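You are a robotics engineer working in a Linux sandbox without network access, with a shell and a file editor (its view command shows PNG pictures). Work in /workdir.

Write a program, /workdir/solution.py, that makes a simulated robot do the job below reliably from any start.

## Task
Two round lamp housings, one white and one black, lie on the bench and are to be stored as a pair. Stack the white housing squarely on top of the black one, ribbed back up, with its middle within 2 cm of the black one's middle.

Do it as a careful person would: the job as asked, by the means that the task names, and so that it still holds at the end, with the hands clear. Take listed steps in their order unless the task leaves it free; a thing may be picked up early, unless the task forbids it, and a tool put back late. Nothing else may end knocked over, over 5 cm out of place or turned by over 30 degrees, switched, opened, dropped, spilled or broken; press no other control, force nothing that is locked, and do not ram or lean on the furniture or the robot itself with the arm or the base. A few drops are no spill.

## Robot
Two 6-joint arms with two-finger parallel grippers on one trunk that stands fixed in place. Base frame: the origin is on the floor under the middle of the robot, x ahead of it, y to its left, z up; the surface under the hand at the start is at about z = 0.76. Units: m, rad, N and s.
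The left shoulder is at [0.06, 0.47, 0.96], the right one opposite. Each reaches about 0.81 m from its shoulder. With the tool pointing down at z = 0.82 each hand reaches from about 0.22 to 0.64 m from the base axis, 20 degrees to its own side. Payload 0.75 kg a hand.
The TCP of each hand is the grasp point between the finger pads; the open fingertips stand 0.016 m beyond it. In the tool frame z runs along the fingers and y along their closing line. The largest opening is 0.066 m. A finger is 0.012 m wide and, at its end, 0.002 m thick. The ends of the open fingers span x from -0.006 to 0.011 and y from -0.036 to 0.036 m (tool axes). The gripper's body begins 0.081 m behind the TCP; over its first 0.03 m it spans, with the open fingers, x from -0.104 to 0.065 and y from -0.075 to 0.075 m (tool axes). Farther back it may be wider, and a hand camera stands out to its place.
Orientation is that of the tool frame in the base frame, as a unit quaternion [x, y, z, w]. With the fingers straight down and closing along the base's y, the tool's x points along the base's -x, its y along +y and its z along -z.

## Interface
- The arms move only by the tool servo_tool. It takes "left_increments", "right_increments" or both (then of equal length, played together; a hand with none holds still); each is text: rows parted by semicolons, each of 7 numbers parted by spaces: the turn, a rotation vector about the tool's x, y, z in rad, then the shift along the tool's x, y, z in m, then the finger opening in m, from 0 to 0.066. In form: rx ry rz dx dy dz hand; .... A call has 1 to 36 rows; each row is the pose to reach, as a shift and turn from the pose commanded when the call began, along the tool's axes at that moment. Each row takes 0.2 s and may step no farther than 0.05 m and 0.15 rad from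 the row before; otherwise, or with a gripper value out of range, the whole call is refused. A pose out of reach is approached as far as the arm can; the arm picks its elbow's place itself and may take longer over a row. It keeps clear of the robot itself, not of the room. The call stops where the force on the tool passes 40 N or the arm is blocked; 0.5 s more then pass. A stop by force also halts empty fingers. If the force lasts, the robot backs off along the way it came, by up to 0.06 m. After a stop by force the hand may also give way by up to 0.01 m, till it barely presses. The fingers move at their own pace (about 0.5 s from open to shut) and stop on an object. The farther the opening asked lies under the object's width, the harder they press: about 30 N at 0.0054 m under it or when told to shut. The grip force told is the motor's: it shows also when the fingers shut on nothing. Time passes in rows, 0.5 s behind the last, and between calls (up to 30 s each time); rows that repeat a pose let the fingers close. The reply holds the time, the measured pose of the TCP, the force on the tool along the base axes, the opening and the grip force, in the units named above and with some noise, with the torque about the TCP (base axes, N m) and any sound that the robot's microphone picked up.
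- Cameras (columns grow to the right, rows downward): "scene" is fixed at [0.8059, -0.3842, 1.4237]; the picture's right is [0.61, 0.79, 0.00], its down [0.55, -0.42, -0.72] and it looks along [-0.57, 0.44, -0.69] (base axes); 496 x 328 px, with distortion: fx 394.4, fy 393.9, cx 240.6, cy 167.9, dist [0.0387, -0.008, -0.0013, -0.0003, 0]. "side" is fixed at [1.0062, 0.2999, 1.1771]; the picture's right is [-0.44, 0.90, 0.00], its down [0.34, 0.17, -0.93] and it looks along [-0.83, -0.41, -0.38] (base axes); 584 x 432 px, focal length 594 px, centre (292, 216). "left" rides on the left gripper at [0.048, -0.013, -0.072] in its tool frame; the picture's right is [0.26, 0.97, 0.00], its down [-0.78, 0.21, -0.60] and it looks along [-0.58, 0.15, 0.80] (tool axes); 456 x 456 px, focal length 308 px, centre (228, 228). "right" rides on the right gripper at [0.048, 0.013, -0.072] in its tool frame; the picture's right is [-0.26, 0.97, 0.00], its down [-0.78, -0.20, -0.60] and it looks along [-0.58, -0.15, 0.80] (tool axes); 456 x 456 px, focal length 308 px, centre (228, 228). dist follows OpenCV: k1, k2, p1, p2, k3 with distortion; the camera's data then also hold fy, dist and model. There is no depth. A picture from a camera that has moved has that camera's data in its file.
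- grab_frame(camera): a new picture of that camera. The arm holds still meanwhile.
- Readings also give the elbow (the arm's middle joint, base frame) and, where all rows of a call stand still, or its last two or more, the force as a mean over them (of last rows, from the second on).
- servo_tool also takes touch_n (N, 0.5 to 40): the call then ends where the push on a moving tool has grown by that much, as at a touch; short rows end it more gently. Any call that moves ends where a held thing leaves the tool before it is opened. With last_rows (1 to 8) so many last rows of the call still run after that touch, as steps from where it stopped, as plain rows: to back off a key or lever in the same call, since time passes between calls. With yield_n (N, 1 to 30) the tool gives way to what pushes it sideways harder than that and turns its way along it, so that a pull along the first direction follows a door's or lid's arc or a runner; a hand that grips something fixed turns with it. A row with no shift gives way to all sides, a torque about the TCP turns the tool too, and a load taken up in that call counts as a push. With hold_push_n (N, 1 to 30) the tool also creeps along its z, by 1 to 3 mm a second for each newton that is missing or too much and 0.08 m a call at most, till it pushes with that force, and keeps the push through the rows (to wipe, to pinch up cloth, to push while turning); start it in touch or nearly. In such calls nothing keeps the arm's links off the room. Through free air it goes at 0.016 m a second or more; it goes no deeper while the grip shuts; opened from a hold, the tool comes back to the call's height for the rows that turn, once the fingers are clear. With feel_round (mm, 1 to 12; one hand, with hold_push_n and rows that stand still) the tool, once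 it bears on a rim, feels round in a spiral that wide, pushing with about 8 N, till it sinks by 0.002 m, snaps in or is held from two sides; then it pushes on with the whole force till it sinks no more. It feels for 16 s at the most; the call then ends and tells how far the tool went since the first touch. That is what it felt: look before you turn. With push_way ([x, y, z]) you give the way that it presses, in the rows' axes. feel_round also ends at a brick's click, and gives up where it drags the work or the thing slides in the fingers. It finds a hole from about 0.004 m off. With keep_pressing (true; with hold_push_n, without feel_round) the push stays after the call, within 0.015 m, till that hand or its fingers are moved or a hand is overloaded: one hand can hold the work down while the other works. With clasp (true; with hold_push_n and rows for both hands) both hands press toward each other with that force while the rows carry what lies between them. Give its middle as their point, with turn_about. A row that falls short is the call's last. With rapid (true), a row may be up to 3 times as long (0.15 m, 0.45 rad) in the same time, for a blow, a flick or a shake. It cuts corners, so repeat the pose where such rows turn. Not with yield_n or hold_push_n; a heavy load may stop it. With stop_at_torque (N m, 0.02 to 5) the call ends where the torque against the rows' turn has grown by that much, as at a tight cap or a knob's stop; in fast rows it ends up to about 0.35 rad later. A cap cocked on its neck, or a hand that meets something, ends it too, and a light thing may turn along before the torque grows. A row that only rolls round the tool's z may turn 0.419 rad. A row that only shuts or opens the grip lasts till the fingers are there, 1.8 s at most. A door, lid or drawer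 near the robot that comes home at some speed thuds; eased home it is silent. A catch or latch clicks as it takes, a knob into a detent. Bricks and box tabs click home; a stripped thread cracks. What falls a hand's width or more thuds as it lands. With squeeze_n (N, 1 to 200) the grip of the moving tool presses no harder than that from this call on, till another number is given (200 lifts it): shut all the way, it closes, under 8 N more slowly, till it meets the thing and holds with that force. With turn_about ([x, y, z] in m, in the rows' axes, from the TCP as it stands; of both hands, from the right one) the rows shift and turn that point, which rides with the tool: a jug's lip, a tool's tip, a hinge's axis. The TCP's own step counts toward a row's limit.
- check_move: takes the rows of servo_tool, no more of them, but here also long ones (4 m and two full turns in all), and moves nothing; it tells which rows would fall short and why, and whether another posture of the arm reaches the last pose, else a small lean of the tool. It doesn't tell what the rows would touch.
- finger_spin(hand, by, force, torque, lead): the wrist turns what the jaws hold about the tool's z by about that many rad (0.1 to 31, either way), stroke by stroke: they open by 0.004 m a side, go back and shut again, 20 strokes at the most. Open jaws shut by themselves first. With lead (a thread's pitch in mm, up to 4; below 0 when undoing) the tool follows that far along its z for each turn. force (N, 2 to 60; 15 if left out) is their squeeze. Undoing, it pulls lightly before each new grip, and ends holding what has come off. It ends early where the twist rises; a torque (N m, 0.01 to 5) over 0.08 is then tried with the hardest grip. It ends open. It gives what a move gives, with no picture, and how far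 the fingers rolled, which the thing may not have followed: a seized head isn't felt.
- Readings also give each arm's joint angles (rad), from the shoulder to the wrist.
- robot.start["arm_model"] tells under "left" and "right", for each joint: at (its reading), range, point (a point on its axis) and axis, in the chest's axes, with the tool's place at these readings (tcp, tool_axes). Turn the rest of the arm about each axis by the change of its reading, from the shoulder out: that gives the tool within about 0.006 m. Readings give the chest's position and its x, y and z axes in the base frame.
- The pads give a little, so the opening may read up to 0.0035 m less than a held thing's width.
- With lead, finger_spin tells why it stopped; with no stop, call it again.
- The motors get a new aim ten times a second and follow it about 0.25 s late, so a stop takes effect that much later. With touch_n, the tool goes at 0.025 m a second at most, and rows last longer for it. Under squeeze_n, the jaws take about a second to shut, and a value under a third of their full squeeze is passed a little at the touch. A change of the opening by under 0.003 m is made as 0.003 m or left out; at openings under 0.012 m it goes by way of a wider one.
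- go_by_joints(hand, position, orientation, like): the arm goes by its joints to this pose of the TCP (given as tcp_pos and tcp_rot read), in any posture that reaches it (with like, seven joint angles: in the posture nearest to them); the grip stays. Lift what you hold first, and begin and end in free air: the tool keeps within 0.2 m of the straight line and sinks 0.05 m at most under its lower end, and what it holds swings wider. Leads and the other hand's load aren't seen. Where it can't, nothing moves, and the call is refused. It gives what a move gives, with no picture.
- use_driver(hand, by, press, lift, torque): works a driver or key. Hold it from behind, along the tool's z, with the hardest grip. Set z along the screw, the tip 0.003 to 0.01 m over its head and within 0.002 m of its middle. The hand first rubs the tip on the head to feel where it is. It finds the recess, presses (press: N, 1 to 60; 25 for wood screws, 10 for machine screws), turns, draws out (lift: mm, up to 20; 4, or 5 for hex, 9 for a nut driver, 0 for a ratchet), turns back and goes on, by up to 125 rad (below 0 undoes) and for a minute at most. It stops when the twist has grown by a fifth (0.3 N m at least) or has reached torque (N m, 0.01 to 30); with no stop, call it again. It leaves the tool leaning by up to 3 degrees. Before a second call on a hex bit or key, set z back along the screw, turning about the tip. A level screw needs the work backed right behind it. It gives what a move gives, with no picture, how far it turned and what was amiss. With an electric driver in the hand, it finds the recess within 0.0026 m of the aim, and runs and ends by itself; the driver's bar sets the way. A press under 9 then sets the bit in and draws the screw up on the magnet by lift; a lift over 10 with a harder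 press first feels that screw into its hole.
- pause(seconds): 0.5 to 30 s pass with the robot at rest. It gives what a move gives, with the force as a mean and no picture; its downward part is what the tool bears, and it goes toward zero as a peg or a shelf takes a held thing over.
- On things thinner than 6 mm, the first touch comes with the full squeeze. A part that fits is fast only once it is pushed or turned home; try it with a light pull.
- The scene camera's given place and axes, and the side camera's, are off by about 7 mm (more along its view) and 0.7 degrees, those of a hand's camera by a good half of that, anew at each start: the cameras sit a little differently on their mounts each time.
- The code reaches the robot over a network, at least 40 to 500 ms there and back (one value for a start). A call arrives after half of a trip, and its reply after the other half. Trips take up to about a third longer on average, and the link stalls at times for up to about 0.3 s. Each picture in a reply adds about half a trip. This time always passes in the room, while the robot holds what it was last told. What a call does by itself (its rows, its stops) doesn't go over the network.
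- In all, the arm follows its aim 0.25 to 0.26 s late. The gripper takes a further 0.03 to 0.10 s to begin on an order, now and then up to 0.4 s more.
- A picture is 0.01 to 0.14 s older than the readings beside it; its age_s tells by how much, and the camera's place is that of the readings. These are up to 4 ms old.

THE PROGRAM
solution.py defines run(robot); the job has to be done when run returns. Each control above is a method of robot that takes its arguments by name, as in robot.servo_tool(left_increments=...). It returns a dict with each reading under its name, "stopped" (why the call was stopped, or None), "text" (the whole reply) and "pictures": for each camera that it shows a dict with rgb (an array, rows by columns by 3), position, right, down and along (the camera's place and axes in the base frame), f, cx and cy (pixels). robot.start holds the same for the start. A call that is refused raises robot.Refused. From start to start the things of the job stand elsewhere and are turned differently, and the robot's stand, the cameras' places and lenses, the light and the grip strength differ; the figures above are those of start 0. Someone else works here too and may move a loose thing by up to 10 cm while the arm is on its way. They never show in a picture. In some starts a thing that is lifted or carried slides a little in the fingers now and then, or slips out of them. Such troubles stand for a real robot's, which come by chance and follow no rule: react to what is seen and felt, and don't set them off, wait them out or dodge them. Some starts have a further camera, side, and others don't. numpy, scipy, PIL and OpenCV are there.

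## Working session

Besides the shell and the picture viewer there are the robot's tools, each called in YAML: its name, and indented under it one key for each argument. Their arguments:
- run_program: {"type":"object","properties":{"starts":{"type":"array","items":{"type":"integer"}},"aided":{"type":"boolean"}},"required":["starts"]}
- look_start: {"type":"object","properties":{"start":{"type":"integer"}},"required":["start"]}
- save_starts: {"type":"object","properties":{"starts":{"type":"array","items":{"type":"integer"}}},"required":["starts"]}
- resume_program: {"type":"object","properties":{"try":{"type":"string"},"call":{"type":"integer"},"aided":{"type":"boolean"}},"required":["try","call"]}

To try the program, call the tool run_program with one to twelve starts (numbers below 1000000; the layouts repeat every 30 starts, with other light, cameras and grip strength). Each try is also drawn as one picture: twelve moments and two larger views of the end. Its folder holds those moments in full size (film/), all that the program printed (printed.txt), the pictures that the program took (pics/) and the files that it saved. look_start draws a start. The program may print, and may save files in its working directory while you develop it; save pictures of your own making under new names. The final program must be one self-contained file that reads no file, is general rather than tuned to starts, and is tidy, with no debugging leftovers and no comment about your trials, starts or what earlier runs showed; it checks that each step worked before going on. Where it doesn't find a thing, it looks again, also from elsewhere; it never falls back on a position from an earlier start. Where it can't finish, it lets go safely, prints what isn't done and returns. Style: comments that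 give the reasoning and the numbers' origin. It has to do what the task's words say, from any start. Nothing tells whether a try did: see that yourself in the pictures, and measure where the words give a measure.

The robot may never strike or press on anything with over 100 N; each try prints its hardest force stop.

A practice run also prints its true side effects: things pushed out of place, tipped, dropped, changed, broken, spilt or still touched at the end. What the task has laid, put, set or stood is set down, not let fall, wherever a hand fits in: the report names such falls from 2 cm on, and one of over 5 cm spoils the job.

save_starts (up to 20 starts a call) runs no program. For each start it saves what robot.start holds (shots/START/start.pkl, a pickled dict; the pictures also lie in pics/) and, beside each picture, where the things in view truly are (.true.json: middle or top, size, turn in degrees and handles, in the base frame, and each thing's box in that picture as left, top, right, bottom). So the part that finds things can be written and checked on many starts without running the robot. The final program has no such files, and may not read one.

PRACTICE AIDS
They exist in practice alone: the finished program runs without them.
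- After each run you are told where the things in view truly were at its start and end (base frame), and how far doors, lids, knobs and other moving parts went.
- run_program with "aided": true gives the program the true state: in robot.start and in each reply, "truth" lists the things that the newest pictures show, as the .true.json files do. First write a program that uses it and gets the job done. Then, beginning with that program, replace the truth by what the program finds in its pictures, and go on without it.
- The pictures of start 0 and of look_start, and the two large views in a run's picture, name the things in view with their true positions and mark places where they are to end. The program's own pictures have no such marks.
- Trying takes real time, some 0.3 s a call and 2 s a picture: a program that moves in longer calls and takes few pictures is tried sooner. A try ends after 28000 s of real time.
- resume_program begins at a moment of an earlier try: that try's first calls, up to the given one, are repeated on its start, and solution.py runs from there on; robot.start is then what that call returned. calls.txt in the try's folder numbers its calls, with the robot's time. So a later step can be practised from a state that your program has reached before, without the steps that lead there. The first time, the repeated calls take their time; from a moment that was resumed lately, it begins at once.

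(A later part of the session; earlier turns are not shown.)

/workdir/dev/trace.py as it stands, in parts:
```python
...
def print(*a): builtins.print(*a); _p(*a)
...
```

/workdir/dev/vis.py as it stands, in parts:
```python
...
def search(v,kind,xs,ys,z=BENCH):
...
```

run_program:
  starts: [22,23,5,8,13,4,7]
  aided: true

```text
start 22: the program ran to its end; ended at 229 s after 147 calls; force stops 0; side effects: none; picture: runs/040_start22/film.png
truly, at the start (base frame, m): downlight housing middle [0.568, 0.172, 0.781], turned 140.0 degrees; downlight housing middle [0.433, -0.193, 0.78], turned 138.0 degrees; spring clip middle [0.374, -0.14, 0.783], turned to -0.0 degrees (shut 0.0, open 145.0); spring clip middle [0.492, -0.246, 0.783], turned to -0.0 degrees (shut 0.0, open 145.0); spring clip middle [0.508, 0.223, 0.785], turned to -0.0 degrees (shut 0.0, open 145.0); spring clip middle [0.629, 0.121, 0.783], turned to -0.0 degrees (shut 0.0, open 145.0)
truly, at the end (base frame, m): downlight housing middle [0.433, -0.193, 0.819], turned 110.0 degrees; downlight housing middle [0.433, -0.193, 0.78], turned 138.0 degrees; spring clip middle [0.459, -0.268, 0.822], turned to -0.0 degrees (shut 0.0, open 145.0); spring clip middle [0.406, -0.118, 0.822], turned to -0.0 degrees (shut 0.0, open 145.0); spring clip middle [0.492, -0.246, 0.783], turned to -0.0 degrees (shut 0.0, open 145.0); spring clip middle [0.374, -0.14, 0.783], turned to -0.0 degrees (shut 0.0, open 145.0); polybag middle [0.475, -0.696, 0.76]
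truly, parts that move: spring clip turns from 0 (shut) to 145 (open) degrees: -0 at the start, -0 to -0 on the way, -0 at the end; spring clip turns from 0 (shut) to 145 (open) degrees: -0 at the start, -0 to -0 on the way, -0 at the end; spring clip turns from 0 (shut) to 145 (open) degrees: -0 at the start, -0 to -0 on the way, -0 at the end; spring clip turns from 0 (shut) to 145 (open) degrees: -0 at the start, -0 to -0 on the way, -0 at the end; spring clip turns from 0 (shut) to 145 (open) degrees: -0 at the start, -0 to -0 on the way, -0 at the end; spring clip turns from 0 (shut) to 145 (open) degrees: -0 at the start, -0 to -0 on the way, -0 at the end; spring clip turns from 0 (shut) to 145 (open) degrees: 0.9 at the start, 0.9 to 0.9 on the way, 0.9 at the end; spring clip turns from 0 (shut) to 145 (open) degrees: -0 at the start, -0 to -0 on the way, -0 at the end
TEST over right
The left hand carries the white housing beside the black one.
The right hand carries the white housing onto the black one.
Setting it down, as the white housing is not to be seen in the hand.
The right hand carries the white housing onto the black one.
Done: the white housing lies on the black one, 0 mm off its middle and 0 degrees off level.

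start 23: the program ran to its end; ended at 299 s after 180 calls; force stops 0; side effects: none; picture: runs/040_start23/film.png
truly, at the start (base frame, m): downlight housing middle [0.518, 0.172, 0.781], turned 140.0 degrees; downlight housing middle [0.469, -0.138, 0.78], turned -67.0 degrees; spring clip middle [0.438, -0.065, 0.783], turned to -0.0 degrees (shut 0.0, open 145.0); spring clip middle [0.5, -0.211, 0.783], turned to -0.0 degrees (shut 0.0, open 145.0); spring clip middle [0.458, 0.223, 0.785], turned to -0.0 degrees (shut 0.0, open 145.0); spring clip middle [0.579, 0.121, 0.783], turned to -0.0 degrees (shut 0.0, open 145.0)
truly, at the end (base frame, m): downlight housing middle [0.469, -0.138, 0.819], turned 91.0 degrees; downlight housing middle [0.469, -0.138, 0.78], turned -67.0 degrees; spring clip middle [0.47, -0.217, 0.822], turned to -0.0 degrees (shut 0.0, open 145.0); spring clip middle [0.469, -0.059, 0.822], turned to -0.0 degrees (shut 0.0, open 145.0); spring clip middle [0.5, -0.211, 0.783], turned to -0.0 degrees (shut 0.0, open 145.0); spring clip middle [0.438, -0.065, 0.783], turned to -0.0 degrees (shut 0.0, open 145.0)
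truly, parts that move: spring clip turns from 0 (shut) to 145 (open) degrees: -0 at the start, -0 to -0 on the way, -0 at the end; spring clip turns from 0 (shut) to 145 (open) degrees: -0 at the start, -0 to -0 on the way, -0 at the end; spring clip turns from 0 (shut) to 145 (open) degrees: -0 at the start, -0 to -0 on the way, -0 at the end; spring clip turns from 0 (shut) to 145 (open) degrees: -0 at the start, -0 to -0 on the way, -0 at the end; spring clip turns from 0 (shut) to 145 (open) degrees: -0 at the start, -0 to -0 on the way, -0 at the end; spring clip turns from 0 (shut) to 145 (open) degrees: -0 at the start, -0 to -0 on the way, -0 at the end; spring clip turns from 0 (shut) to 145 (open) degrees: -0 at the start, -0 to -0 on the way, -0 at the end; spring clip turns from 0 (shut) to 145 (open) degrees: 1 at the start, 1 to 1 on the way, 1 at the end
TEST over left
The left hand carries the white housing beside the black one.
The right hand carries the white housing onto the black one.
Setting it down, as the white housing has swung down in the fingers.
The right hand carries the white housing onto the black one.
Looking again, as a move did not run to its end: stopped in row 13 (right hand): the held thing left the tool; the commanded pose is now the measured one.
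The right hand carries the white housing onto the black one.
Done: the white housing lies on the black one, 0 mm off its middle and 0 degrees off level.

start 5: the program ran to its end; ended at 136 s after 93 calls; force stops 0; side effects: none; picture: runs/040_start5/film.png
truly, at the start (base frame, m): downlight housing middle [0.468, 0.172, 0.781], turned 140.0 degrees; downlight housing middle [0.322, -0.139, 0.78], turned -82.0 degrees; spring clip middle [0.311, -0.061, 0.783], turned to -0.0 degrees (shut 0.0, open 145.0); spring clip middle [0.333, -0.217, 0.783], turned to -0.0 degrees (shut 0.0, open 145.0); spring clip middle [0.408, 0.223, 0.785], turned to -0.0 degrees (shut 0.0, open 145.0); spring clip middle [0.529, 0.121, 0.783], turned to -0.0 degrees (shut 0.0, open 145.0)
truly, at the end (base frame, m): downlight housing middle [0.322, -0.138, 0.819], turned 138.0 degrees; downlight housing middle [0.322, -0.139, 0.78], turned -82.0 degrees; spring clip middle [0.264, -0.085, 0.822], turned to -0.0 degrees (shut 0.0, open 145.0); spring clip middle [0.381, -0.192, 0.822], turned to -0.0 degrees (shut 0.0, open 145.0); spring clip middle [0.311, -0.061, 0.783], turned to -0.0 degrees (shut 0.0, open 145.0); spring clip middle [0.333, -0.217, 0.783], turned to -0.0 degrees (shut 0.0, open 145.0)
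truly, parts that move: spring clip turns from 0 (shut) to 145 (open) degrees: -0 at the start, -0 to -0 on the way, -0 at the end; spring clip turns from 0 (shut) to 145 (open) degrees: -0 at the start, -0 to -0 on the way, -0 at the end; spring clip turns from 0 (shut) to 145 (open) degrees: -0 at the start, -0 to -0 on the way, -0 at the end; spring clip turns from 0 (shut) to 145 (open) degrees: -0 at the start, -0 to -0 on the way, -0 at the end; spring clip turns from 0 (shut) to 145 (open) degrees: -0 at the start, -0 to -0 on the way, -0 at the end; spring clip turns from 0 (shut) to 145 (open) degrees: -0 at the start, -0 to -0 on the way, -0 at the end; spring clip turns from 0 (shut) to 145 (open) degrees: -0 at the start, -0 to -0 on the way, -0 at the end; spring clip turns from 0 (shut) to 145 (open) degrees: -0 at the start, -0 to -0 on the way, -0 at the end
TEST under left
The left hand carries the white housing onto the black one.
Done: the white housing lies on the black one, 1 mm off its middle and 0 degrees off level.

start 8: the program ran to its end; ended at 125 s after 83 calls; force stops 0; side effects: none; picture: runs/040_start8/film.png
truly, at the start (base frame, m): downlight housing middle [0.468, 0.322, 0.781], turned 140.0 degrees; downlight housing middle [0.37, -0.048, 0.78], turned -118.0 degrees; spring clip middle [0.333, -0.118, 0.783], turned to -0.0 degrees (shut 0.0, open 145.0); spring clip middle [0.407, 0.022, 0.783], turned to -0.0 degrees (shut 0.0, open 145.0); spring clip middle [0.408, 0.373, 0.785], turned to -0.0 degrees (shut 0.0, open 145.0); spring clip middle [0.529, 0.271, 0.783], turned to -0.0 degrees (shut 0.0, open 145.0)
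truly, at the end (base frame, m): downlight housing middle [0.37, -0.048, 0.819], turned 135.0 degrees; downlight housing middle [0.37, -0.048, 0.78], turned -118.0 degrees; spring clip middle [0.314, 0.008, 0.822], turned to -0.0 degrees (shut 0.0, open 145.0); spring clip middle [0.426, -0.104, 0.822], turned to -0.0 degrees (shut 0.0, open 145.0); spring clip middle [0.407, 0.022, 0.783], turned to -0.0 degrees (shut 0.0, open 145.0); spring clip middle [0.333, -0.118, 0.783], turned to -0.0 degrees (shut 0.0, open 145.0); polybag middle [0.375, -0.546, 0.76]; polybag middle [0.68, -0.526, 0.76]
truly, parts that move: spring clip turns from 0 (shut) to 145 (open) degrees: -0 at the start, -0 to -0 on the way, -0 at the end; spring clip turns from 0 (shut) to 145 (open) degrees: -0 at the start, -0 to -0 on the way, -0 at the end; spring clip turns from 0 (shut) to 145 (open) degrees: -0 at the start, -0 to -0 on the way, -0 at the end; spring clip turns from 0 (shut) to 145 (open) degrees: -0 at the start, -0 to -0 on the way, -0 at the end; spring clip turns from 0 (shut) to 145 (open) degrees: -0 at the start, -0 to -0 on the way, -0 at the end; spring clip turns from 0 (shut) to 145 (open) degrees: -0 at the start, -0 to -0 on the way, -0 at the end; spring clip turns from 0 (shut) to 145 (open) degrees: -0 at the start, -0 to -0 on the way, -0 at the end; spring clip turns from 0 (shut) to 145 (open) degrees: -0 at the start, -0 to -0 on the way, -0 at the end
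TEST under right
The left hand carries the white housing onto the black one.
Done: the white housing lies on the black one, 0 mm off its middle and 1 degrees off level.

start 13: the program ran to its end; ended at 110 s after 77 calls; force stops 0; side effects: none; picture: runs/040_start13/film.png
truly, at the start (base frame, m): downlight housing middle [0.568, 0.222, 0.781], turned 140.0 degrees; downlight housing middle [0.446, -0.106, 0.78], turned 98.0 degrees; spring clip middle [0.457, -0.184, 0.783], turned to -0.0 degrees (shut 0.0, open 145.0); spring clip middle [0.435, -0.028, 0.783], turned to -0.0 degrees (shut 0.0, open 145.0)
truly, at the end (base frame, m): downlight housing middle [0.446, -0.106, 0.819], turned 139.0 degrees; downlight housing middle [0.446, -0.106, 0.78], turned 98.0 degrees; spring clip middle [0.386, -0.055, 0.822], turned to -0.0 degrees (shut 0.0, open 145.0); spring clip middle [0.506, -0.158, 0.822], turned to -0.0 degrees (shut 0.0, open 145.0); spring clip middle [0.457, -0.185, 0.783], turned to -0.0 degrees (shut 0.0, open 145.0); spring clip middle [0.435, -0.028, 0.783], turned to -0.0 degrees (shut 0.0, open 145.0)
truly, parts that move: spring clip turns from 0 (shut) to 145 (open) degrees: -0 at the start, -0 to -0 on the way, -0 at the end; spring clip turns from 0 (shut) to 145 (open) degrees: -0 at the start, -0 to -0 on the way, -0 at the end; spring clip turns from 0 (shut) to 145 (open) degrees: -0 at the start, -0 to -0 on the way, -0 at the end; spring clip turns from 0 (shut) to 145 (open) degrees: -0 at the start, -0 to -0 on the way, -0 at the end; spring clip turns from 0 (shut) to 145 (open) degrees: 0 at the start, 0 to 0 on the way, 0 at the end; spring clip turns from 0 (shut) to 145 (open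) degrees: 0.5 at the start, 0.5 to 0.5 on the way, 0.5 at the end; spring clip turns from 0 (shut) to 145 (open) degrees: -0 at the start, -0 to -0 on the way, -0 at the end; spring clip turns from 0 (shut) to 145 (open) degrees: 0.5 at the start, 0.5 to 0.5 on the way, 0.5 at the end
TEST grain right
The left hand carries the white housing onto the black one.
Done: the white housing lies on the black one, 0 mm off its middle and 0 degrees off level.

start 4: the program ran to its end; ended at 246 s after 158 calls; force stops 0; side effects: none; picture: runs/040_start4/film.png
truly, at the start (base frame, m): downlight housing middle [0.518, 0.172, 0.781], turned 140.0 degrees; downlight housing middle [0.465, -0.178, 0.78], turned -47.0 degrees; spring clip middle [0.458, 0.223, 0.785], turned to -0.0 degrees (shut 0.0, open 145.0); spring clip middle [0.579, 0.121, 0.783], turned to -0.0 degrees (shut 0.0, open 145.0); spring clip middle [0.411, -0.12, 0.783], turned to -0.0 degrees (shut 0.0, open 145.0); spring clip middle [0.519, -0.236, 0.783], turned to -0.0 degrees (shut 0.0, open 145.0)
truly, at the end (base frame, m): downlight housing middle [0.465, -0.179, 0.819], turned 96.0 degrees; downlight housing middle [0.465, -0.178, 0.78], turned -47.0 degrees; spring clip middle [0.474, -0.258, 0.822], turned to -0.0 degrees (shut 0.0, open 145.0); spring clip middle [0.457, -0.1, 0.822], turned to -0.0 degrees (shut 0.0, open 145.0); spring clip middle [0.519, -0.236, 0.783], turned to -0.0 degrees (shut 0.0, open 145.0); spring clip middle [0.411, -0.12, 0.783], turned to -0.0 degrees (shut 0.0, open 145.0); polybag middle [0.425, -0.696, 0.76]
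truly, parts that move: spring clip turns from 0 (shut) to 145 (open) degrees: -0 at the start, -0 to -0 on the way, -0 at the end; spring clip turns from 0 (shut) to 145 (open) degrees: -0 at the start, -0 to -0 on the way, -0 at the end; spring clip turns from 0 (shut) to 145 (open) degrees: -0 at the start, -0 to -0 on the way, -0 at the end; spring clip turns from 0 (shut) to 145 (open) degrees: -0 at the start, -0 to -0 on the way, -0 at the end; spring clip turns from 0 (shut) to 145 (open) degrees: -0 at the start, -0 to -0 on the way, -0 at the end; spring clip turns from 0 (shut) to 145 (open) degrees: -0 at the start, -0 to -0 on the way, -0 at the end; spring clip turns from 0 (shut) to 145 (open) degrees: -0 at the start, -0 to -0 on the way, -0 at the end; spring clip turns from 0 (shut) to 145 (open) degrees: -0 at the start, -0 to -0 on the way, -0 at the end
TEST blur both
The left hand carries the white housing beside the black one.
Looking again, as a move did not run to its end: stopped in row 7 (left hand): the held thing left the tool; the commanded pose is now the measured one.
The left hand carries the white housing beside the black one.
The right hand carries the white housing onto the black one.
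Looking again, as the black housing is not where it was.
The right hand carries the white housing onto the black one.
Looking again, as the black housing is not where it was.
The right hand carries the white housing onto the black one.
Done: the white housing lies on the black one, 1 mm off its middle and 1 degrees off level.

start 7: the program ran to its end; ended at 195 s after 133 calls; force stops 0; side effects: none; picture: runs/040_start7/film.png
truly, at the start (base frame, m): downlight housing middle [0.568, 0.172, 0.781], turned 140.0 degrees; downlight housing middle [0.472, -0.17, 0.78], turned 39.0 degrees; spring clip middle [0.41, -0.22, 0.783], turned to -0.0 degrees (shut 0.0, open 145.0); spring clip middle [0.534, -0.121, 0.783], turned to -0.0 degrees (shut 0.0, open 145.0)
truly, at the end (base frame, m): downlight housing middle [0.473, -0.17, 0.819], turned 90.0 degrees; downlight housing middle [0.472, -0.17, 0.78], turned 39.0 degrees; spring clip middle [0.472, -0.25, 0.822], turned to -0.0 degrees (shut 0.0, open 145.0); spring clip middle [0.473, -0.091, 0.822], turned to -0.0 degrees (shut 0.0, open 145.0); spring clip middle [0.41, -0.22, 0.783], turned to -0.0 degrees (shut 0.0, open 145.0); spring clip middle [0.534, -0.121, 0.783], turned to -0.0 degrees (shut 0.0, open 145.0); polybag middle [0.475, -0.696, 0.76]
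truly, parts that move: spring clip turns from 0 (shut) to 145 (open) degrees: -0 at the start, -0 to -0 on the way, -0 at the end; spring clip turns from 0 (shut) to 145 (open) degrees: -0 at the start, -0 to -0 on the way, -0 at the end; spring clip turns from 0 (shut) to 145 (open) degrees: -0 at the start, -0 to -0 on the way, -0 at the end; spring clip turns from 0 (shut) to 145 (open) degrees: -0 at the start, -0 to -0 on the way, -0 at the end; spring clip turns from 0 (shut) to 145 (open) degrees: -0 at the start, -0 to -0 on the way, -0 at the end; spring clip turns from 0 (shut) to 145 (open) degrees: -0 at the start, -0 to -0 on the way, -0 at the end; spring clip turns from 0 (shut) to 145 (open) degrees: -0 at the start, -0 to -0 on the way, -0 at the end; spring clip turns from 0 (shut) to 145 (open) degrees: 0.7 at the start, 0.7 to 0.7 on the way, 0.7 at the end
TEST noside 
The left hand carries the white housing beside the black one.
The right hand carries the white housing onto the black one.
Done: the white housing lies on the black one, 1 mm off its middle and 1 degrees off level.
```

```bash
cd /workdir && ls runs/040_start4 runs/040_start4/pics | head -100; cat dev/trace.py; cat dev/oddcam.py; cat runs/040_start4/calls.txt | cut -c1-150 | sed -n 60,125p
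```

```text
runs/040_start4:
calls.txt
film
film.png
log.pkl
pics
printed.txt
solution.py
trace.txt

runs/040_start4/pics:
000_left.json
000_left.png
000_right.json
000_right.png
000_scene.json
000_scene.png
000_side.json
000_side.png
001_left.json
001_left.png
002_right.json
002_right.png
003_scene.json
003_scene.png
004_side.json
004_side.png
007_left.json
007_left.png
009_left.json
009_left.png
010_right.json
010_right.png
019_left.json
019_left.png
028_left.json
028_left.png
029_right.json
029_right.png
031_scene.json
031_scene.png
032_side.json
032_side.png
036_left.json
036_left.png
038_left.json
038_left.png
039_right.json
039_right.png
050_left.json
050_left.png
056_left.json
056_left.png
062_left.json
062_left.png
069_left.json
069_left.png
072_left.json
072_left.png
075_left.json
075_left.png
079_left.json
079_left.png
082_left.json
082_left.png
083_right.json
083_right.png
094_left.json
094_left.png
095_right.json
095_right.png
097_scene.json
097_scene.png
098_side.json
098_side.png
100_right.json
100_right.png
103_right.json
103_right.png
104_left.json
104_left.png
106_left.json
106_left.png
107_right.json
107_right.png
108_scene.json
108_scene.png
109_side.json
109_side.png
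111_right.json
111_right.png
113_right.json
113_right.png
114_left.json
114_left.png
117_left.json
117_left.png
118_right.json
118_right.png
119_scene.json


# ======== development tracing (not part of the final file)
import pickle, builtins
np.set_printoptions(precision=4, suppress=True, linewidth=220)
_F=open('trace.txt','w')
def _p(*a): builtins.print(*a,file=_F,flush=True)
def print(*a): builtins.print(*a); _p(*a)
def _d(p):
    if p is None: return 'None'
    return '%s lean %s yaw %.0f'%(p[:3,3].round(4),np.degrees([-p[1,2],p[0,2]]).round(1),np.degrees(yaw_of(p)))
def _truth(st):
    H=[t for t in st.get('truth',[]) if 'yaw' in t]
    s=' '.join('%s y%s t%s'%(t['centre'],t['yaw'],t['tilt']) for t in H)
    if len(H)==2: s+=' d%s'%((np.array(H[0]['centre'])-H[1]['centre'])*1000).round().astype(int)
    return s
_N=[0]; _LOG=[]
_play=Arms.play
def play(self,changes):
    _N[0]+=1
    try: _play(self,changes)
    finally:
        st=self.state
        _p('  .%d t=%.1f'%(_N[0],st['time']),' | '.join('%s %s w%.4f g%.0f F%s'%(h[0],np.array(st[h+'_tcp_pos']),st[h+'_width'],st[h+'_grasp_force'],np.round(st[h+'_ft_force']).astype(int)) for h in changes),_truth(st),st['stopped'] or '', [l for l in st['text'].split('\n') if 'sound' in l.lower() or 'hear' in l.lower()] or '')
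        _LOG.append(({h:np.array(r[-1]) for h,r in changes.items()},{k:v for k,v in self.state.items() if k!='pictures'}))
        pickle.dump(({k:v for k,v in self.robot.start.items() if k!='pictures'},_LOG),open('log.pkl','wb'))
Arms.play=play
View.name='cal'
_view=Eyes.view
def view(self,c):
    _N[0]+=1
    m=self.mounts.get(c); v=_view(self,c); v.name='%s#%d'%(c,_N[0])
    if c in HANDS and m is not self.mounts[c]: _p('  mount',c,self.mounts[c])
    return v
Eyes.view=view
_fit=fit
def fit(v,col,g,**k):
    r=_fit(v,col,g,**k); _p('  fit',v.name,col,'None from '+_d(g) if r is None else _d(r.pose)+' %d/%d dbt %.0f'%(r.confirmed(),r.shown,r.doubt*1000)); return r
_wfb=white_from_black
def white_from_black(pairs):
    r,d=_wfb(pairs)
    if r is None: _p('  norel',len(pairs))
    else: _p('  rel',len(pairs),(r[:3,3]*1000).round(1),np.degrees([-r[1,2],r[0,2]]).round(1),'dbt %.1f'%(d*1000))
    return r,d
_settle=Arms.settle
def settle(self,goals,*a,**k):
    m=_settle(self,goals,*a,**k)
    if max(self.miss(h,g) for h,g in goals.items())>0.004: _p('  miss',{h:((g-self.tool(h))[:3,3]*1000).round(1) for h,g in goals.items()})
    return m
Arms.settle=settle
def _wrap(cls,name,fmt):
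    f=getattr(cls,name)
    def g(self,*a,**k):
        r=f(self,*a,**k); _p(' ',name,fmt(self,r,a)); return r
    setattr(cls,name,g)
_wrap(Job,'look_round',lambda s,r,a:(r,_d(s.white),s.black,_truth(s.arms.state)))
_wrap(Job,'see_white',lambda s,r,a:_d(r))
_wrap(Job,'sight',lambda s,r,a:('t=%.1f'%s.arms.state['time'],_truth(s.arms.state)))
_wrap(Job,'plan',lambda s,r,a:(r[0],round(np.degrees(r[1])),_d(r[2]),_d(r[3])))
_wrap(Hold,'toward',lambda s,r,a:('off %s lean %s L%s'%(((s.pose()-a[0])[:3,3]*1000).round(1),np.degrees([-s.pose()[1,2],s.pose()[0,2]]).round(1),(s.arms[s.hand].leads*1000).round().astype(int))))
_follow=Hold.follow
def follow(self,view):
    if not hasattr(self,'s0'): self.s0=self.seen
    m=_follow(self,view); d=increment(self.s0,self.in_tool(m.pose)); _p('  inhand',(d[3:]*1000).round(1),np.degrees(d[:2]).round(1),'%d/%d'%(m.confirmed(),m.shown)); return m
Hold.follow=follow
_pause=Arms.pause
def pause(self,s): _N[0]+=1; _pause(self,s)
Arms.pause=pause
_seat=Job.seat
def seat(self,hold,yaw):
    _sj=self.arms.set_jaws
    def sj(h,o):
        p=hold.pose(); B=[t for t in self.arms.state.get('truth',[]) if 'yaw' in t]
        _p('  RELEASE t=%.1f'%self.arms.state['time'],((p-level(self.black))[:3,3]*1000).round(2),np.degrees([-p[1,2],p[0,2]]).round(1),'yaw %.0f'%np.degrees(yaw),_truth(self.arms.state)); _sj(h,o)
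    self.arms.set_jaws=sj
    try: _seat(self,hold,yaw)
    finally: del self.arms.set_jaws
Job.seat=seat


# ======== test only: odd cameras, chosen by layout
_ODD={95:('over','left'),-59:('over','right'),138:('over','right'),-67:('over','left'),-82:('under','left'),-118:('under','right'),98:('grain','right'),-47:('blur','both'),39:('noside',''),-71:('warm','right')}
def _odd(rgb,kind):
    x=rgb.astype(np.float32); rng=np.random.default_rng()
    if kind=='warm': x=x*[1.28,1,0.86]*0.95
    if kind=='over': x=x*1.95
    if kind=='under': x=x*0.45+rng.normal(0,1.5,x.shape)
    if kind=='blur': x=cv2.GaussianBlur(x,(0,0),1.8)
    if kind=='grain': x=x+rng.normal(0,9,x.shape)
    return x.clip(0,255).round().astype(np.uint8)
class _R:
    def __init__(s,r):
        s.r=r; s.start=dict(r.start); s.start['pictures']=dict(r.start['pictures'])
        b=min((t for t in r.start['truth'] if 'yaw' in t and 'housing' in t['name']),key=lambda t:t['centre'][1])
        s.kind,s.cam=_ODD[min(_ODD,key=lambda y:abs(y-b['yaw']))]; print('TEST',s.kind,s.cam)
        if s.kind=='noside': s.start['pictures'].pop('side')
    def __getattr__(s,n): return getattr(s.r,n)
    def grab_frame(s,camera):
        rep=s.r.grab_frame(camera=camera)
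        if camera==s.cam or (s.cam=='both' and camera in HANDS): rep['pictures'][camera]['rgb']=_odd(rep['pictures'][camera]['rgb'],s.kind)
        return rep
_run=run
def run(robot): _run(_R(robot))
60 97.1 s grab_frame
61 99.1 s servo_tool
62 101.7 s servo_tool
63 101.9 s grab_frame
64 104.8 s servo_tool
65 105.0 s grab_frame
66 105.4 s grab_frame
67 109.0 s servo_tool
68 110.9 s servo_tool
69 112.7 s servo_tool
70 114.5 s servo_tool
71 116.3 s servo_tool
72 118.1 s servo_tool
73 120.1 s servo_tool
74 123.2 s servo_tool
75 123.5 s grab_frame
76 124.4 s grab_frame
77 125.3 s grab_frame
78 126.1 s grab_frame
79 130.8 s servo_tool
80 131.0 s grab_frame
81 133.3 s servo_tool
82 133.6 s grab_frame
83 134.2 s grab_frame
84 137.2 s servo_tool
85 137.4 s grab_frame
86 138.2 s grab_frame
87 139.2 s grab_frame
88 140.0 s grab_frame
89 143.3 s servo_tool
90 143.6 s grab_frame
91 145.9 s servo_tool
92 146.1 s grab_frame
93 146.7 s grab_frame
94 149.8 s servo_tool
95 150.0 s grab_frame
96 150.9 s grab_frame
97 151.8 s grab_frame
98 152.7 s grab_frame
99 155.9 s servo_tool
100 156.2 s grab_frame
101 158.4 s servo_tool
102 158.7 s grab_frame
103 159.3 s grab_frame
104 162.1 s servo_tool
105 163.9 s servo_tool
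106 165.6 s servo_tool
107 167.4 s servo_tool
108 169.2 s servo_tool
109 170.9 s servo_tool
110 171.2 s grab_frame
111 173.5 s servo_tool
112 175.4 s servo_tool
113 178.4 s servo_tool
114 178.6 s grab_frame
115 181.5 s servo_tool
116 183.2 s servo_tool
117 183.5 s grab_frame
118 186.4 s servo_tool
119 186.6 s grab_frame
120 189.5 s servo_tool
121 189.7 s grab_frame
122 192.6 s servo_tool
123 192.8 s grab_frame
124 195.7 s servo_tool
125 196.0 s grab_frame
```

View /workdir/runs/040_start4/film.png

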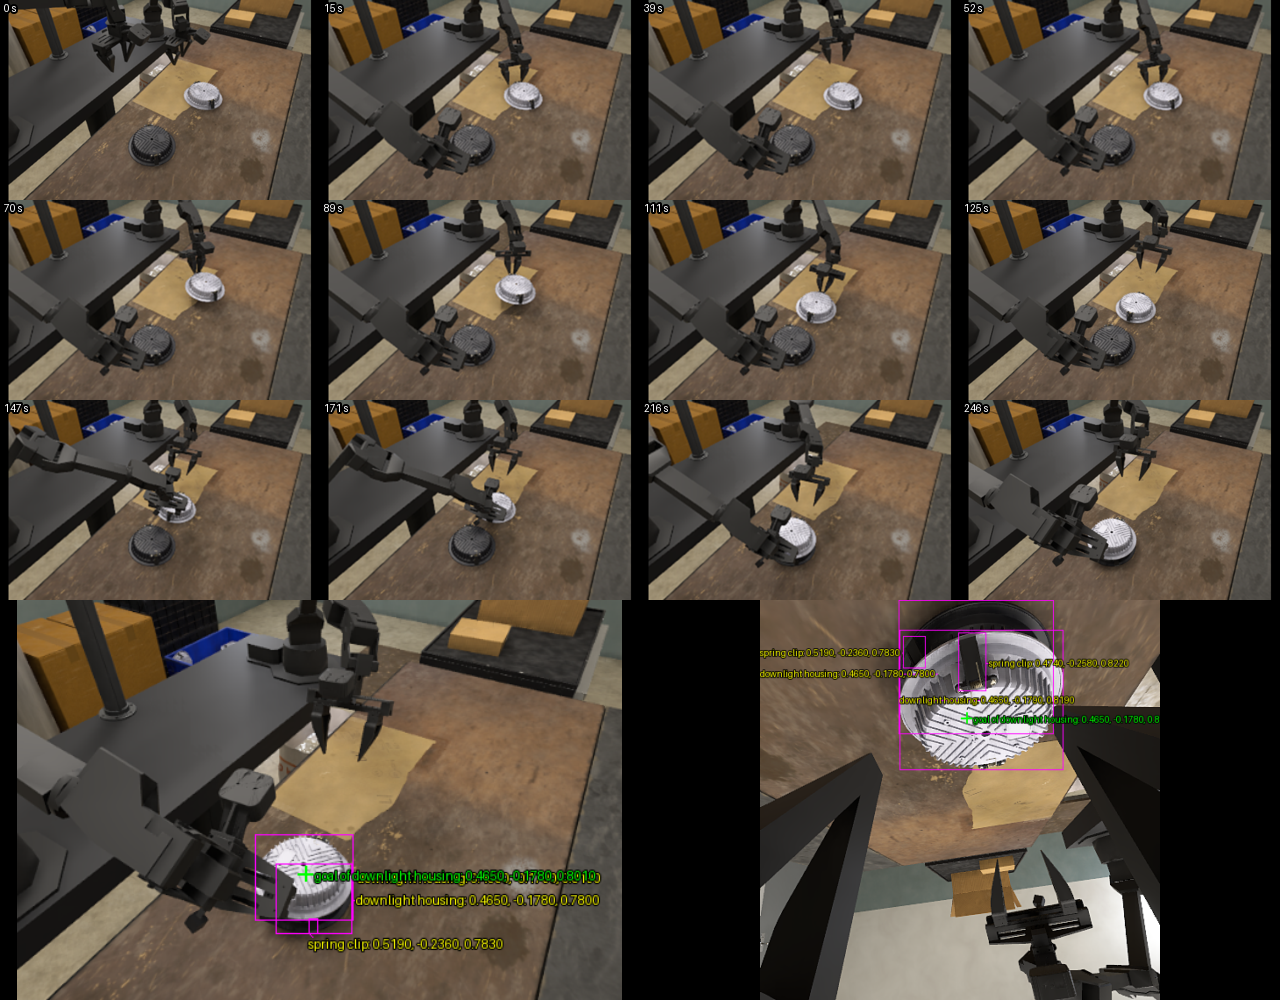

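```bash
cd /workdir && grep -n -E "black|look_round|Looking|mount|plan" runs/040_start4/trace.txt | cut -c1-260 | sed -n 1,120p
```

```text
2:  fit cal black [0.5074 0.1586 0.76  ] lean [-4.2  1.9] yaw -0 114/126 dbt 1
3:  fit cal black None from [0.82 0.32 0.76] lean [-0.  0.] yaw 0
4:  fit cal black None from [0.82 0.3  0.76] lean [-0.  0.] yaw 0
5:  mount left (array([ 0.0042, -0.0009, -0.0033]), np.float64(0.7051282051282052))
9:  fit left#1 black None from [0.82 0.1  0.76] lean [-0.  0.] yaw 0
10:  fit left#1 black None from [0.82 0.32 0.76] lean [-0.  0.] yaw 0
11:  fit left#1 black None from [0.82 0.2  0.76] lean [-0.  0.] yaw 0
12:  fit cal black [ 0.4652 -0.1937  0.7594] lean [-2.6  0.5] yaw -0 144/153 dbt 1
13:  fit cal black [ 0.4652 -0.1937  0.7595] lean [-2.6  0.3] yaw -0 148/153 dbt 1
14:  fit cal black [ 0.4652 -0.1937  0.7594] lean [-2.6  0.4] yaw -0 147/153 dbt 1
15:  mount right (array([-0.0023, -0.0011, -0.0021]), np.float64(0.9230769230769231))
16:  fit right#2 black [ 0.4651 -0.1937  0.7595] lean [-2.7  0.5] yaw -0 146/152 dbt 1
17:  fit right#2 black [ 0.4651 -0.1937  0.7595] lean [-2.6  0.5] yaw -0 144/152 dbt 1
18:  fit right#2 black [ 0.4651 -0.1937  0.7596] lean [-2.6  0.4] yaw -0 146/153 dbt 1
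19:  fit cal black [ 0.4671 -0.1864  0.763 ] lean [0.7 0.5] yaw 0 167/167 dbt 3
20:  fit cal black [ 0.4673 -0.1867  0.7633] lean [0.6 0.4] yaw 0 167/167 dbt 3
21:  fit cal black [ 0.4672 -0.1865  0.763 ] lean [0.6 0.4] yaw 0 167/167 dbt 3
25:  fit scene#3 black [ 0.4671 -0.1864  0.763 ] lean [0.7 0.5] yaw 0 167/167 dbt 3
26:  fit scene#3 black [ 0.4671 -0.1863  0.7629] lean [0.7 0.4] yaw 0 167/167 dbt 3
27:  fit scene#3 black [ 0.4671 -0.1863  0.7628] lean [0.7 0.5] yaw 0 167/167 dbt 3
28:  fit cal black [ 0.4649 -0.1779  0.7703] lean [0.1 1.2] yaw 0 112/124 dbt 3
29:  fit cal black [ 0.4654 -0.1777  0.7706] lean [0.1 1.2] yaw 0 114/124 dbt 3
30:  fit cal black [ 0.4652 -0.1777  0.7705] lean [0.1 1.2] yaw 0 115/124 dbt 3
34:  fit side#4 black [ 0.4643 -0.1781  0.7699] lean [-0.   1.3] yaw -0 111/124 dbt 3
35:  fit side#4 black [ 0.4651 -0.1778  0.7704] lean [0.  1.3] yaw 0 113/124 dbt 3
36:  fit side#4 black [ 0.465  -0.1778  0.7704] lean [0.  1.3] yaw 0 117/124 dbt 3
37:  look_round (True, '[0.5161 0.1715 0.76  ] lean [-0.  0.] yaw -39', array([ 0.4671, -0.1864]), '[0.518, 0.172, 0.781] y140.0 t1 [0.465, -0.178, 0.78] y-47.0 t0 d[ 53 350   1]')
38:  plan ('left', 20, '[0.5161 0.1715 0.76  ] lean [-0.  0.] yaw 141', '[0.4671 0.0386 0.76  ] lean [-0.  0.] yaw 100')
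39:The left hand carries the white housing beside the black one.
42:  mount left (array([ 0.0043, -0.0009, -0.0033]), np.float64(0.9743589743589743))
53:  fit right#9 black [ 0.4515 -0.1824  0.7592] lean [0.7 2.6] yaw 0 100/102 dbt 1
54:  fit right#9 black [ 0.4515 -0.1824  0.7592] lean [0.7 2.5] yaw 0 95/102 dbt 1
55:  fit right#9 black [ 0.4515 -0.1823  0.7592] lean [0.7 2.6] yaw 0 100/102 dbt 1
73:Looking again, as a move did not run to its end: stopped in row 7 (left hand): the held thing left the tool; the commanded pose is now the measured one.
82:  fit right#24 black [ 0.4514 -0.1825  0.7593] lean [0.8 2.6] yaw 0 98/102 dbt 1
83:  fit right#24 black [ 0.4513 -0.1824  0.7592] lean [0.8 2.6] yaw 0 101/102 dbt 1
84:  fit right#24 black [ 0.4513 -0.1824  0.7593] lean [0.7 2.6] yaw 0 95/102 dbt 1
88:  fit scene#25 black None from [ 0.47 -0.19  0.76] lean [-0.  0.] yaw 0
89:  fit scene#25 black None from [ 0.49 -0.19  0.76] lean [-0.  0.] yaw 0
90:  fit scene#25 black None from [ 0.45 -0.18  0.76] lean [-0.  0.] yaw 0
94:  fit side#26 black [ 0.4651 -0.1777  0.7704] lean [0.1 1.2] yaw 0 117/124 dbt 3
95:  fit side#26 black [ 0.4654 -0.1777  0.7706] lean [0.  1.2] yaw 0 117/124 dbt 3
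96:  fit side#26 black [ 0.4653 -0.1777  0.7706] lean [0.1 1.2] yaw 0 116/124 dbt 3
97:  look_round (True, '[0.5221 0.166  0.76  ] lean [-0.  0.] yaw -36', array([ 0.4513, -0.1824]), '[0.518, 0.17, 0.781] y141.0 t1 [0.465, -0.178, 0.78] y-47.0 t0 d[ 53 348   1]')
98:  plan ('left', 20, '[0.5221 0.166  0.76  ] lean [-0.  0.] yaw 144', '[0.4513 0.0426 0.76  ] lean [-0.  0.] yaw 100')
99:The left hand carries the white housing beside the black one.
112:  fit right#32 black [ 0.4513 -0.1815  0.7589] lean [1.1 2.6] yaw 0 101/104 dbt 1
113:  fit right#32 black [ 0.4513 -0.1814  0.7589] lean [1.1 2.5] yaw 0 100/104 dbt 1
114:  fit right#32 black [ 0.4513 -0.1815  0.7589] lean [1.  2.5] yaw 0 101/104 dbt 1
200:  fit right#66 black [ 0.4515 -0.1812  0.7588] lean [1.1 2.4] yaw -0 102/105 dbt 1
201:  fit right#66 black [ 0.4515 -0.1813  0.7588] lean [1.  2.4] yaw -0 103/105 dbt 1
202:  fit right#66 black [ 0.4515 -0.1812  0.7588] lean [1.1 2.4] yaw -0 103/105 dbt 1
222:  fit left#75 black [ 0.4834 -0.1904  0.7917] lean [-5.4  0.1] yaw -0 108/111 dbt 2
223:  fit left#75 black [ 0.533  -0.3167  0.7502] lean [-16.    7.6] yaw -1 78/134 dbt 5
224:  fit left#75 black [ 0.4831 -0.189   0.7929] lean [-5.9 -0. ] yaw 0 109/112 dbt 2
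228:  fit right#76 black [ 0.4515 -0.1811  0.7587] lean [1.1 2.4] yaw 0 81/89 dbt 1
229:  fit right#76 black [ 0.4515 -0.1812  0.7587] lean [1.2 2.4] yaw 0 81/89 dbt 1
230:  fit right#76 black [ 0.4515 -0.1811  0.7587] lean [1.1 2.5] yaw 0 82/89 dbt 1
234:  fit scene#77 black [ 0.4653 -0.1816  0.7556] lean [1.4 0.6] yaw 0 93/93 dbt 20
235:  fit scene#77 black [ 0.4662 -0.1834  0.7581] lean [1.1 0.3] yaw 0 93/94 dbt 19
236:  fit scene#77 black [ 0.4658 -0.1826  0.7567] lean [1.2 0.2] yaw 0 93/92 dbt 18
240:  fit side#78 black [ 0.4648 -0.1779  0.7703] lean [0.  1.3] yaw 0 114/124 dbt 3
241:  fit side#78 black [ 0.4646 -0.178   0.7701] lean [0.1 1.3] yaw 0 112/124 dbt 3
242:  fit side#78 black [ 0.465  -0.1778  0.7704] lean [0.  1.2] yaw 0 117/124 dbt 3
243:  look_round (True, '[0.4549 0.0282 0.76  ] lean [-0.  0.] yaw -80', array([ 0.4515, -0.1811]), '[0.448, 0.039, 0.781] y98.0 t0 [0.465, -0.178, 0.78] y-47.0 t0 d[-17 217   1]')
244:  plan ('right', 25, '[0.4549 0.0282 0.76  ] lean [-0.  0.] yaw -80', '[ 0.4515 -0.1811  0.8003] lean [-0.  0.] yaw -80')
245:The right hand carries the white housing onto the black one.
257:  fit left#83 black [ 0.5033 -0.2987  0.7533] lean [-9.5 -0.7] yaw 0 48/76 dbt 22
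258:  fit left#83 black [ 0.503  -0.2958  0.7546] lean [-9.4 -1. ] yaw 0 48/75 dbt 23
259:  fit left#83 black [ 0.4916 -0.1794  0.7889] lean [-5.  -0.2] yaw 0 58/78 dbt 2
260:Looking again, as the black housing is not where it was.
266:  fit left#85 black [ 0.4948 -0.186   0.7877] lean [-5.8 -0.1] yaw 0 81/97 dbt 3
267:  fit left#85 black None from [ 0.47 -0.17  0.76] lean [-0.  0.] yaw 0
268:  fit left#85 black None from [ 0.45 -0.18  0.76] lean [-0.  0.] yaw 0
272:  fit right#86 black None from [0.52 0.65 0.76] lean [-0.  0.] yaw 0
273:  fit right#86 black None from [0.54 0.65 0.76] lean [-0.  0.] yaw 0
274:  fit right#86 black None from [0.56 0.64 0.76] lean [-0.  0.] yaw 0
278:  fit scene#87 black [ 0.4673 -0.1864  0.7631] lean [0.6 0.6] yaw 0 167/167 dbt 3
279:  fit scene#87 black [ 0.4673 -0.1864  0.7632] lean [0.7 0.6] yaw 0 168/168 dbt 3
280:  fit scene#87 black [ 0.4672 -0.1863  0.7629] lean [0.7 0.6] yaw 0 167/167 dbt 3
284:  fit side#88 black [ 0.4655 -0.1777  0.7706] lean [0.1 1.1] yaw 0 117/124 dbt 3
285:  fit side#88 black [ 0.4654 -0.1777  0.7706] lean [0.  1.1] yaw 0 115/124 dbt 3
286:  fit side#88 black [ 0.4654 -0.1777  0.7706] lean [0.1 1.1] yaw 0 119/124 dbt 3
287:  look_round (True, '[0.4594 0.0374 0.76  ] lean [-0.  0.] yaw -78', array([ 0.4654, -0.1777]), '[0.448, 0.039, 0.781] y98.0 t0 [0.465, -0.178, 0.78] y-47.0 t0 d[-17 217   1]')
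288:  plan ('right', 25, '[0.4594 0.0374 0.76  ] lean [-0.  0.] yaw -78', '[ 0.4654 -0.1777  0.8003] lean [-0.  0.] yaw -80')
289:The right hand carries the white housing onto the black one.
302:  fit left#93 black [ 0.5055 -0.3443  0.7391] lean [-10.2   1.3] yaw -0 46/83 dbt 23
303:  fit left#93 black None from [ 0.4974 -0.2897  0.76  ] lean [-0.  0.] yaw 0
304:  fit left#93 black None from [ 0.4974 -0.2577  0.76  ] lean [-0.  0.] yaw 0
305:Looking again, as the black housing is not where it was.
310:  fit left#95 black [ 0.4968 -0.1888  0.7873] lean [-6.5 -0.6] yaw 0 79/97 dbt 4
311:  fit left#95 black None from [ 0.47 -0.18  0.76] lean [-0.  0.] yaw 0
312:  fit left#95 black [ 0.4947 -0.1843  0.7886] lean [-6.1 -0.7] yaw 0 97/98 dbt 2
316:  fit right#96 black None from [0.53 0.65 0.76] lean [-0.  0.] yaw 0
317:  fit right#96 black None from [0.55 0.65 0.76] lean [-0.  0.] yaw 0
318:  fit right#96 black None from [0.51 0.65 0.76] lean [-0.  0.] yaw 0
322:  fit scene#97 black [ 0.4676 -0.1869  0.7639] lean [0.6 0.6] yaw 0 167/167 dbt 3
323:  fit scene#97 black [ 0.4676 -0.1869  0.7639] lean [0.7 0.5] yaw 0 167/167 dbt 3
324:  fit scene#97 black [ 0.4675 -0.1867  0.7636] lean [0.7 0.5] yaw 0 167/167 dbt 3
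328:  fit side#98 black [ 0.4648 -0.1779  0.7702] lean [0.  1.2] yaw 0 119/124 dbt 3
329:  fit side#98 black [ 0.4647 -0.1779  0.7702] lean [0.  1.2] yaw 0 117/124 dbt 3
330:  fit side#98 black [ 0.4647 -0.1779  0.7702] lean [-0.   1.2] yaw -0 117/124 dbt 3
331:  look_round (True, '[0.4605 0.0371 0.76  ] lean [-0.  0.] yaw -78', array([ 0.4648, -0.1779]), '[0.448, 0.039, 0.781] y98.0 t0 [0.465, -0.178, 0.78] y-47.0 t0 d[-17 217   1]')
332:  plan ('right', 30, '[0.4605 0.0371 0.76  ] lean [-0.  0.] yaw -78', '[ 0.4648 -0.1779  0.8003] lean [-0.  0.] yaw -80')
333:The right hand carries the white housing onto the black one.
345:  fit left#103 black None from [ 0.4968 -0.2739  0.76  ] lean [-0.  0.] yaw 0
346:  fit left#103 black None from [ 0.4968 -0.2899  0.76  ] lean [-0.  0.] yaw 0
347:  fit left#103 black [ 0.493  -0.1809  0.7898] lean [-5.4 -0.5] yaw 0 58/80 dbt 2
417:  fit left#130 black [ 0.4691 -0.1853  0.7789] lean [-5.2  0.8] yaw 0 43/44 dbt 5
418:  fit left#130 black [ 0.4693 -0.1856  0.7788] lean [-5.3  0.8] yaw 0 43/44 dbt 5
419:  fit left#130 black [ 0.4689 -0.1849  0.7798] lean [-5.5  0.9] yaw 0 44/44 dbt 5
425:  fit right#131 black [ 0.4557 -0.1836  0.7588] lean [-0.7  2.4] yaw 0 40/43 dbt 2
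426:  fit right#131 black [ 0.4557 -0.1836  0.7588] lean [-0.8  2.5] yaw 0 39/43 dbt 2
427:  fit right#131 black [ 0.4519 -0.1975  0.7553] lean [  4.6 -11.7] yaw -1 26/37 dbt 5
448:  fit left#139 black [ 0.4687 -0.1849  0.7797] lean [-5.2  1.2] yaw 0 44/45 dbt 4
449:  fit left#139 black [ 0.4685 -0.1846  0.7802] lean [-5.4  1.2] yaw 0 43/45 dbt 5
450:  fit left#139 black [ 0.4684 -0.1845  0.7804] lean [-5.5  1.3] yaw 0 44/45 dbt 4
456:  fit right#140 black [ 0.4554 -0.1814  0.7602] lean [0.9 2.5] yaw 0 42/47 dbt 2
457:  fit right#140 black [ 0.4554 -0.1814  0.7602] lean [0.9 2.5] yaw 0 42/47 dbt 2
458:  fit right#140 black [ 0.4554 -0.1814  0.7605] lean [1.2 2.7] yaw 0 41/47 dbt 2
```

```bash
cd /workdir && cat > dev/sb.py <<'E'
import glob,re,numpy as np
rows=[]
for f in sorted(glob.glob('runs/*/trace.txt')):
    L=open(f).read().split('\n'); black=None; n=0; i=0
    while i<len(L):
        l=L[i]
        m=re.search(r'look_round \(True.*array\(\[\s*([-\d.]+)\s*,\s*([-\d.]+)\s*\]\)',l)
        if m: black=np.array([float(m[1]),float(m[2])]); n=0
        if l.strip().startswith('see_white'):
            n+=1
            if n==2 and black is not None:
                j=i+1; best=None
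                while j<len(L) and (L[j].strip().startswith('fit') or L[j].strip().startswith('mount')):
                    m=re.search(r'fit (left|right)#\d+ black \[\s*([-\d.]+)\s+([-\d.]+)\s+([-\d.]+)\s*\].* (\d+)/(\d+) dbt (\d+)',L[j])
                    if m and (best is None or int(m[5])>best[1]): best=(np.array([float(m[2]),float(m[3])]),int(m[5]),int(m[6]),int(m[7]),m[1])
                    j+=1
                rows.append((f.split('/')[1],None if best is None else (round(np.linalg.norm(best[0]-black)*1000),)+best[1:], 'ALARM' if j<len(L) and 'black housing is not where' in L[j] else ''))
        i+=1
ok=[r for r in rows if r[1]]
print(len(rows),len(ok))
d=np.array([r[1][0] for r in ok]); print(np.percentile(d,[50,75,90,95]))
for r in sorted(ok,key=lambda r:-r[1][0])[:30]: print(r)
print('doubt',np.percentile([r[1][3] for r in ok],[50,75,90,95,99]))
for r in sorted(ok,key=lambda r:-r[1][3])[:15]: print(r)
E
python3 dev/sb.py; python3 - <<'E'
from PIL import Image
import glob
fs=['/workdir/runs/040_start4/pics/%s_left.png'%n for n in ('104','114')]
ims=[Image.open(f) for f in fs]
m=Image.new('RGB',(912,456)); [m.paste(i,(456*k,0)) for k,i in enumerate(ims)]; m.save('/workdir/dev/m.png')
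E
```

```text
126 41
[14. 22. 36. 42.]
('040_start4', (171, 46, 83, 23, 'left'), 'ALARM')
('026_start26', (42, 45, 46, 11, 'left'), 'ALARM')
('027_start0', (42, 95, 95, 3, 'left'), 'ALARM')
('040_start4', (40, 58, 78, 2, 'left'), 'ALARM')
('027_start27', (36, 62, 81, 2, 'left'), '')
('040_start4', (28, 58, 80, 2, 'left'), '')
('026_start22', (26, 101, 120, 2, 'left'), '')
('040_start22', (25, 109, 120, 2, 'left'), '')
('039_start2', (23, 96, 103, 1, 'right'), '')
('027_start0', (22, 120, 120, 1, 'left'), '')
('027_start12', (22, 99, 102, 1, 'right'), '')
('027_start27', (22, 96, 103, 1, 'right'), '')
('040_start8', (22, 77, 106, 1, 'right'), '')
('027_start23', (21, 54, 66, 18, 'left'), '')
('040_start7', (21, 60, 82, 2, 'left'), '')
('027_start17', (20, 96, 101, 1, 'right'), '')
('040_start22', (17, 115, 118, 2, 'left'), '')
('040_start4', (16, 100, 102, 1, 'right'), '')
('040_start5', (16, 83, 111, 1, 'right'), '')
('027_start27', (15, 57, 92, 3, 'left'), '')
('027_start27', (14, 57, 79, 2, 'left'), '')
('027_start29', (14, 88, 104, 1, 'right'), '')
('026_start22', (12, 98, 106, 1, 'right'), '')
('027_start24', (12, 104, 109, 1, 'right'), '')
('040_start22', (11, 96, 106, 1, 'right'), '')
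('040_start7', (11, 93, 105, 1, 'right'), '')
('027_start17', (10, 97, 106, 1, 'right'), '')
('026_start26', (9, 91, 104, 1, 'right'), '')
('027_start16', (9, 96, 104, 1, 'right'), '')
('040_start23', (9, 56, 72, 9, 'left'), '')
doubt [ 1.  2.  3. 11. 21.]
('040_start4', (171, 46, 83, 23, 'left'), 'ALARM')
('027_start23', (21, 54, 66, 18, 'left'), '')
('026_start26', (42, 45, 46, 11, 'left'), 'ALARM')
('040_start23', (9, 56, 72, 9, 'left'), '')
('027_start0', (42, 95, 95, 3, 'left'), 'ALARM')
('027_start27', (15, 57, 92, 3, 'left'), '')
('026_start22', (26, 101, 120, 2, 'left'), '')
('027_start27', (36, 62, 81, 2, 'left'), '')
('027_start27', (14, 57, 79, 2, 'left'), '')
('040_start22', (25, 109, 120, 2, 'left'), '')
('040_start22', (17, 115, 118, 2, 'left'), '')
('040_start4', (40, 58, 78, 2, 'left'), 'ALARM')
('040_start4', (28, 58, 80, 2, 'left'), '')
('040_start7', (21, 60, 82, 2, 'left'), '')
('026_start22', (12, 98, 106, 1, 'right'), '')
```

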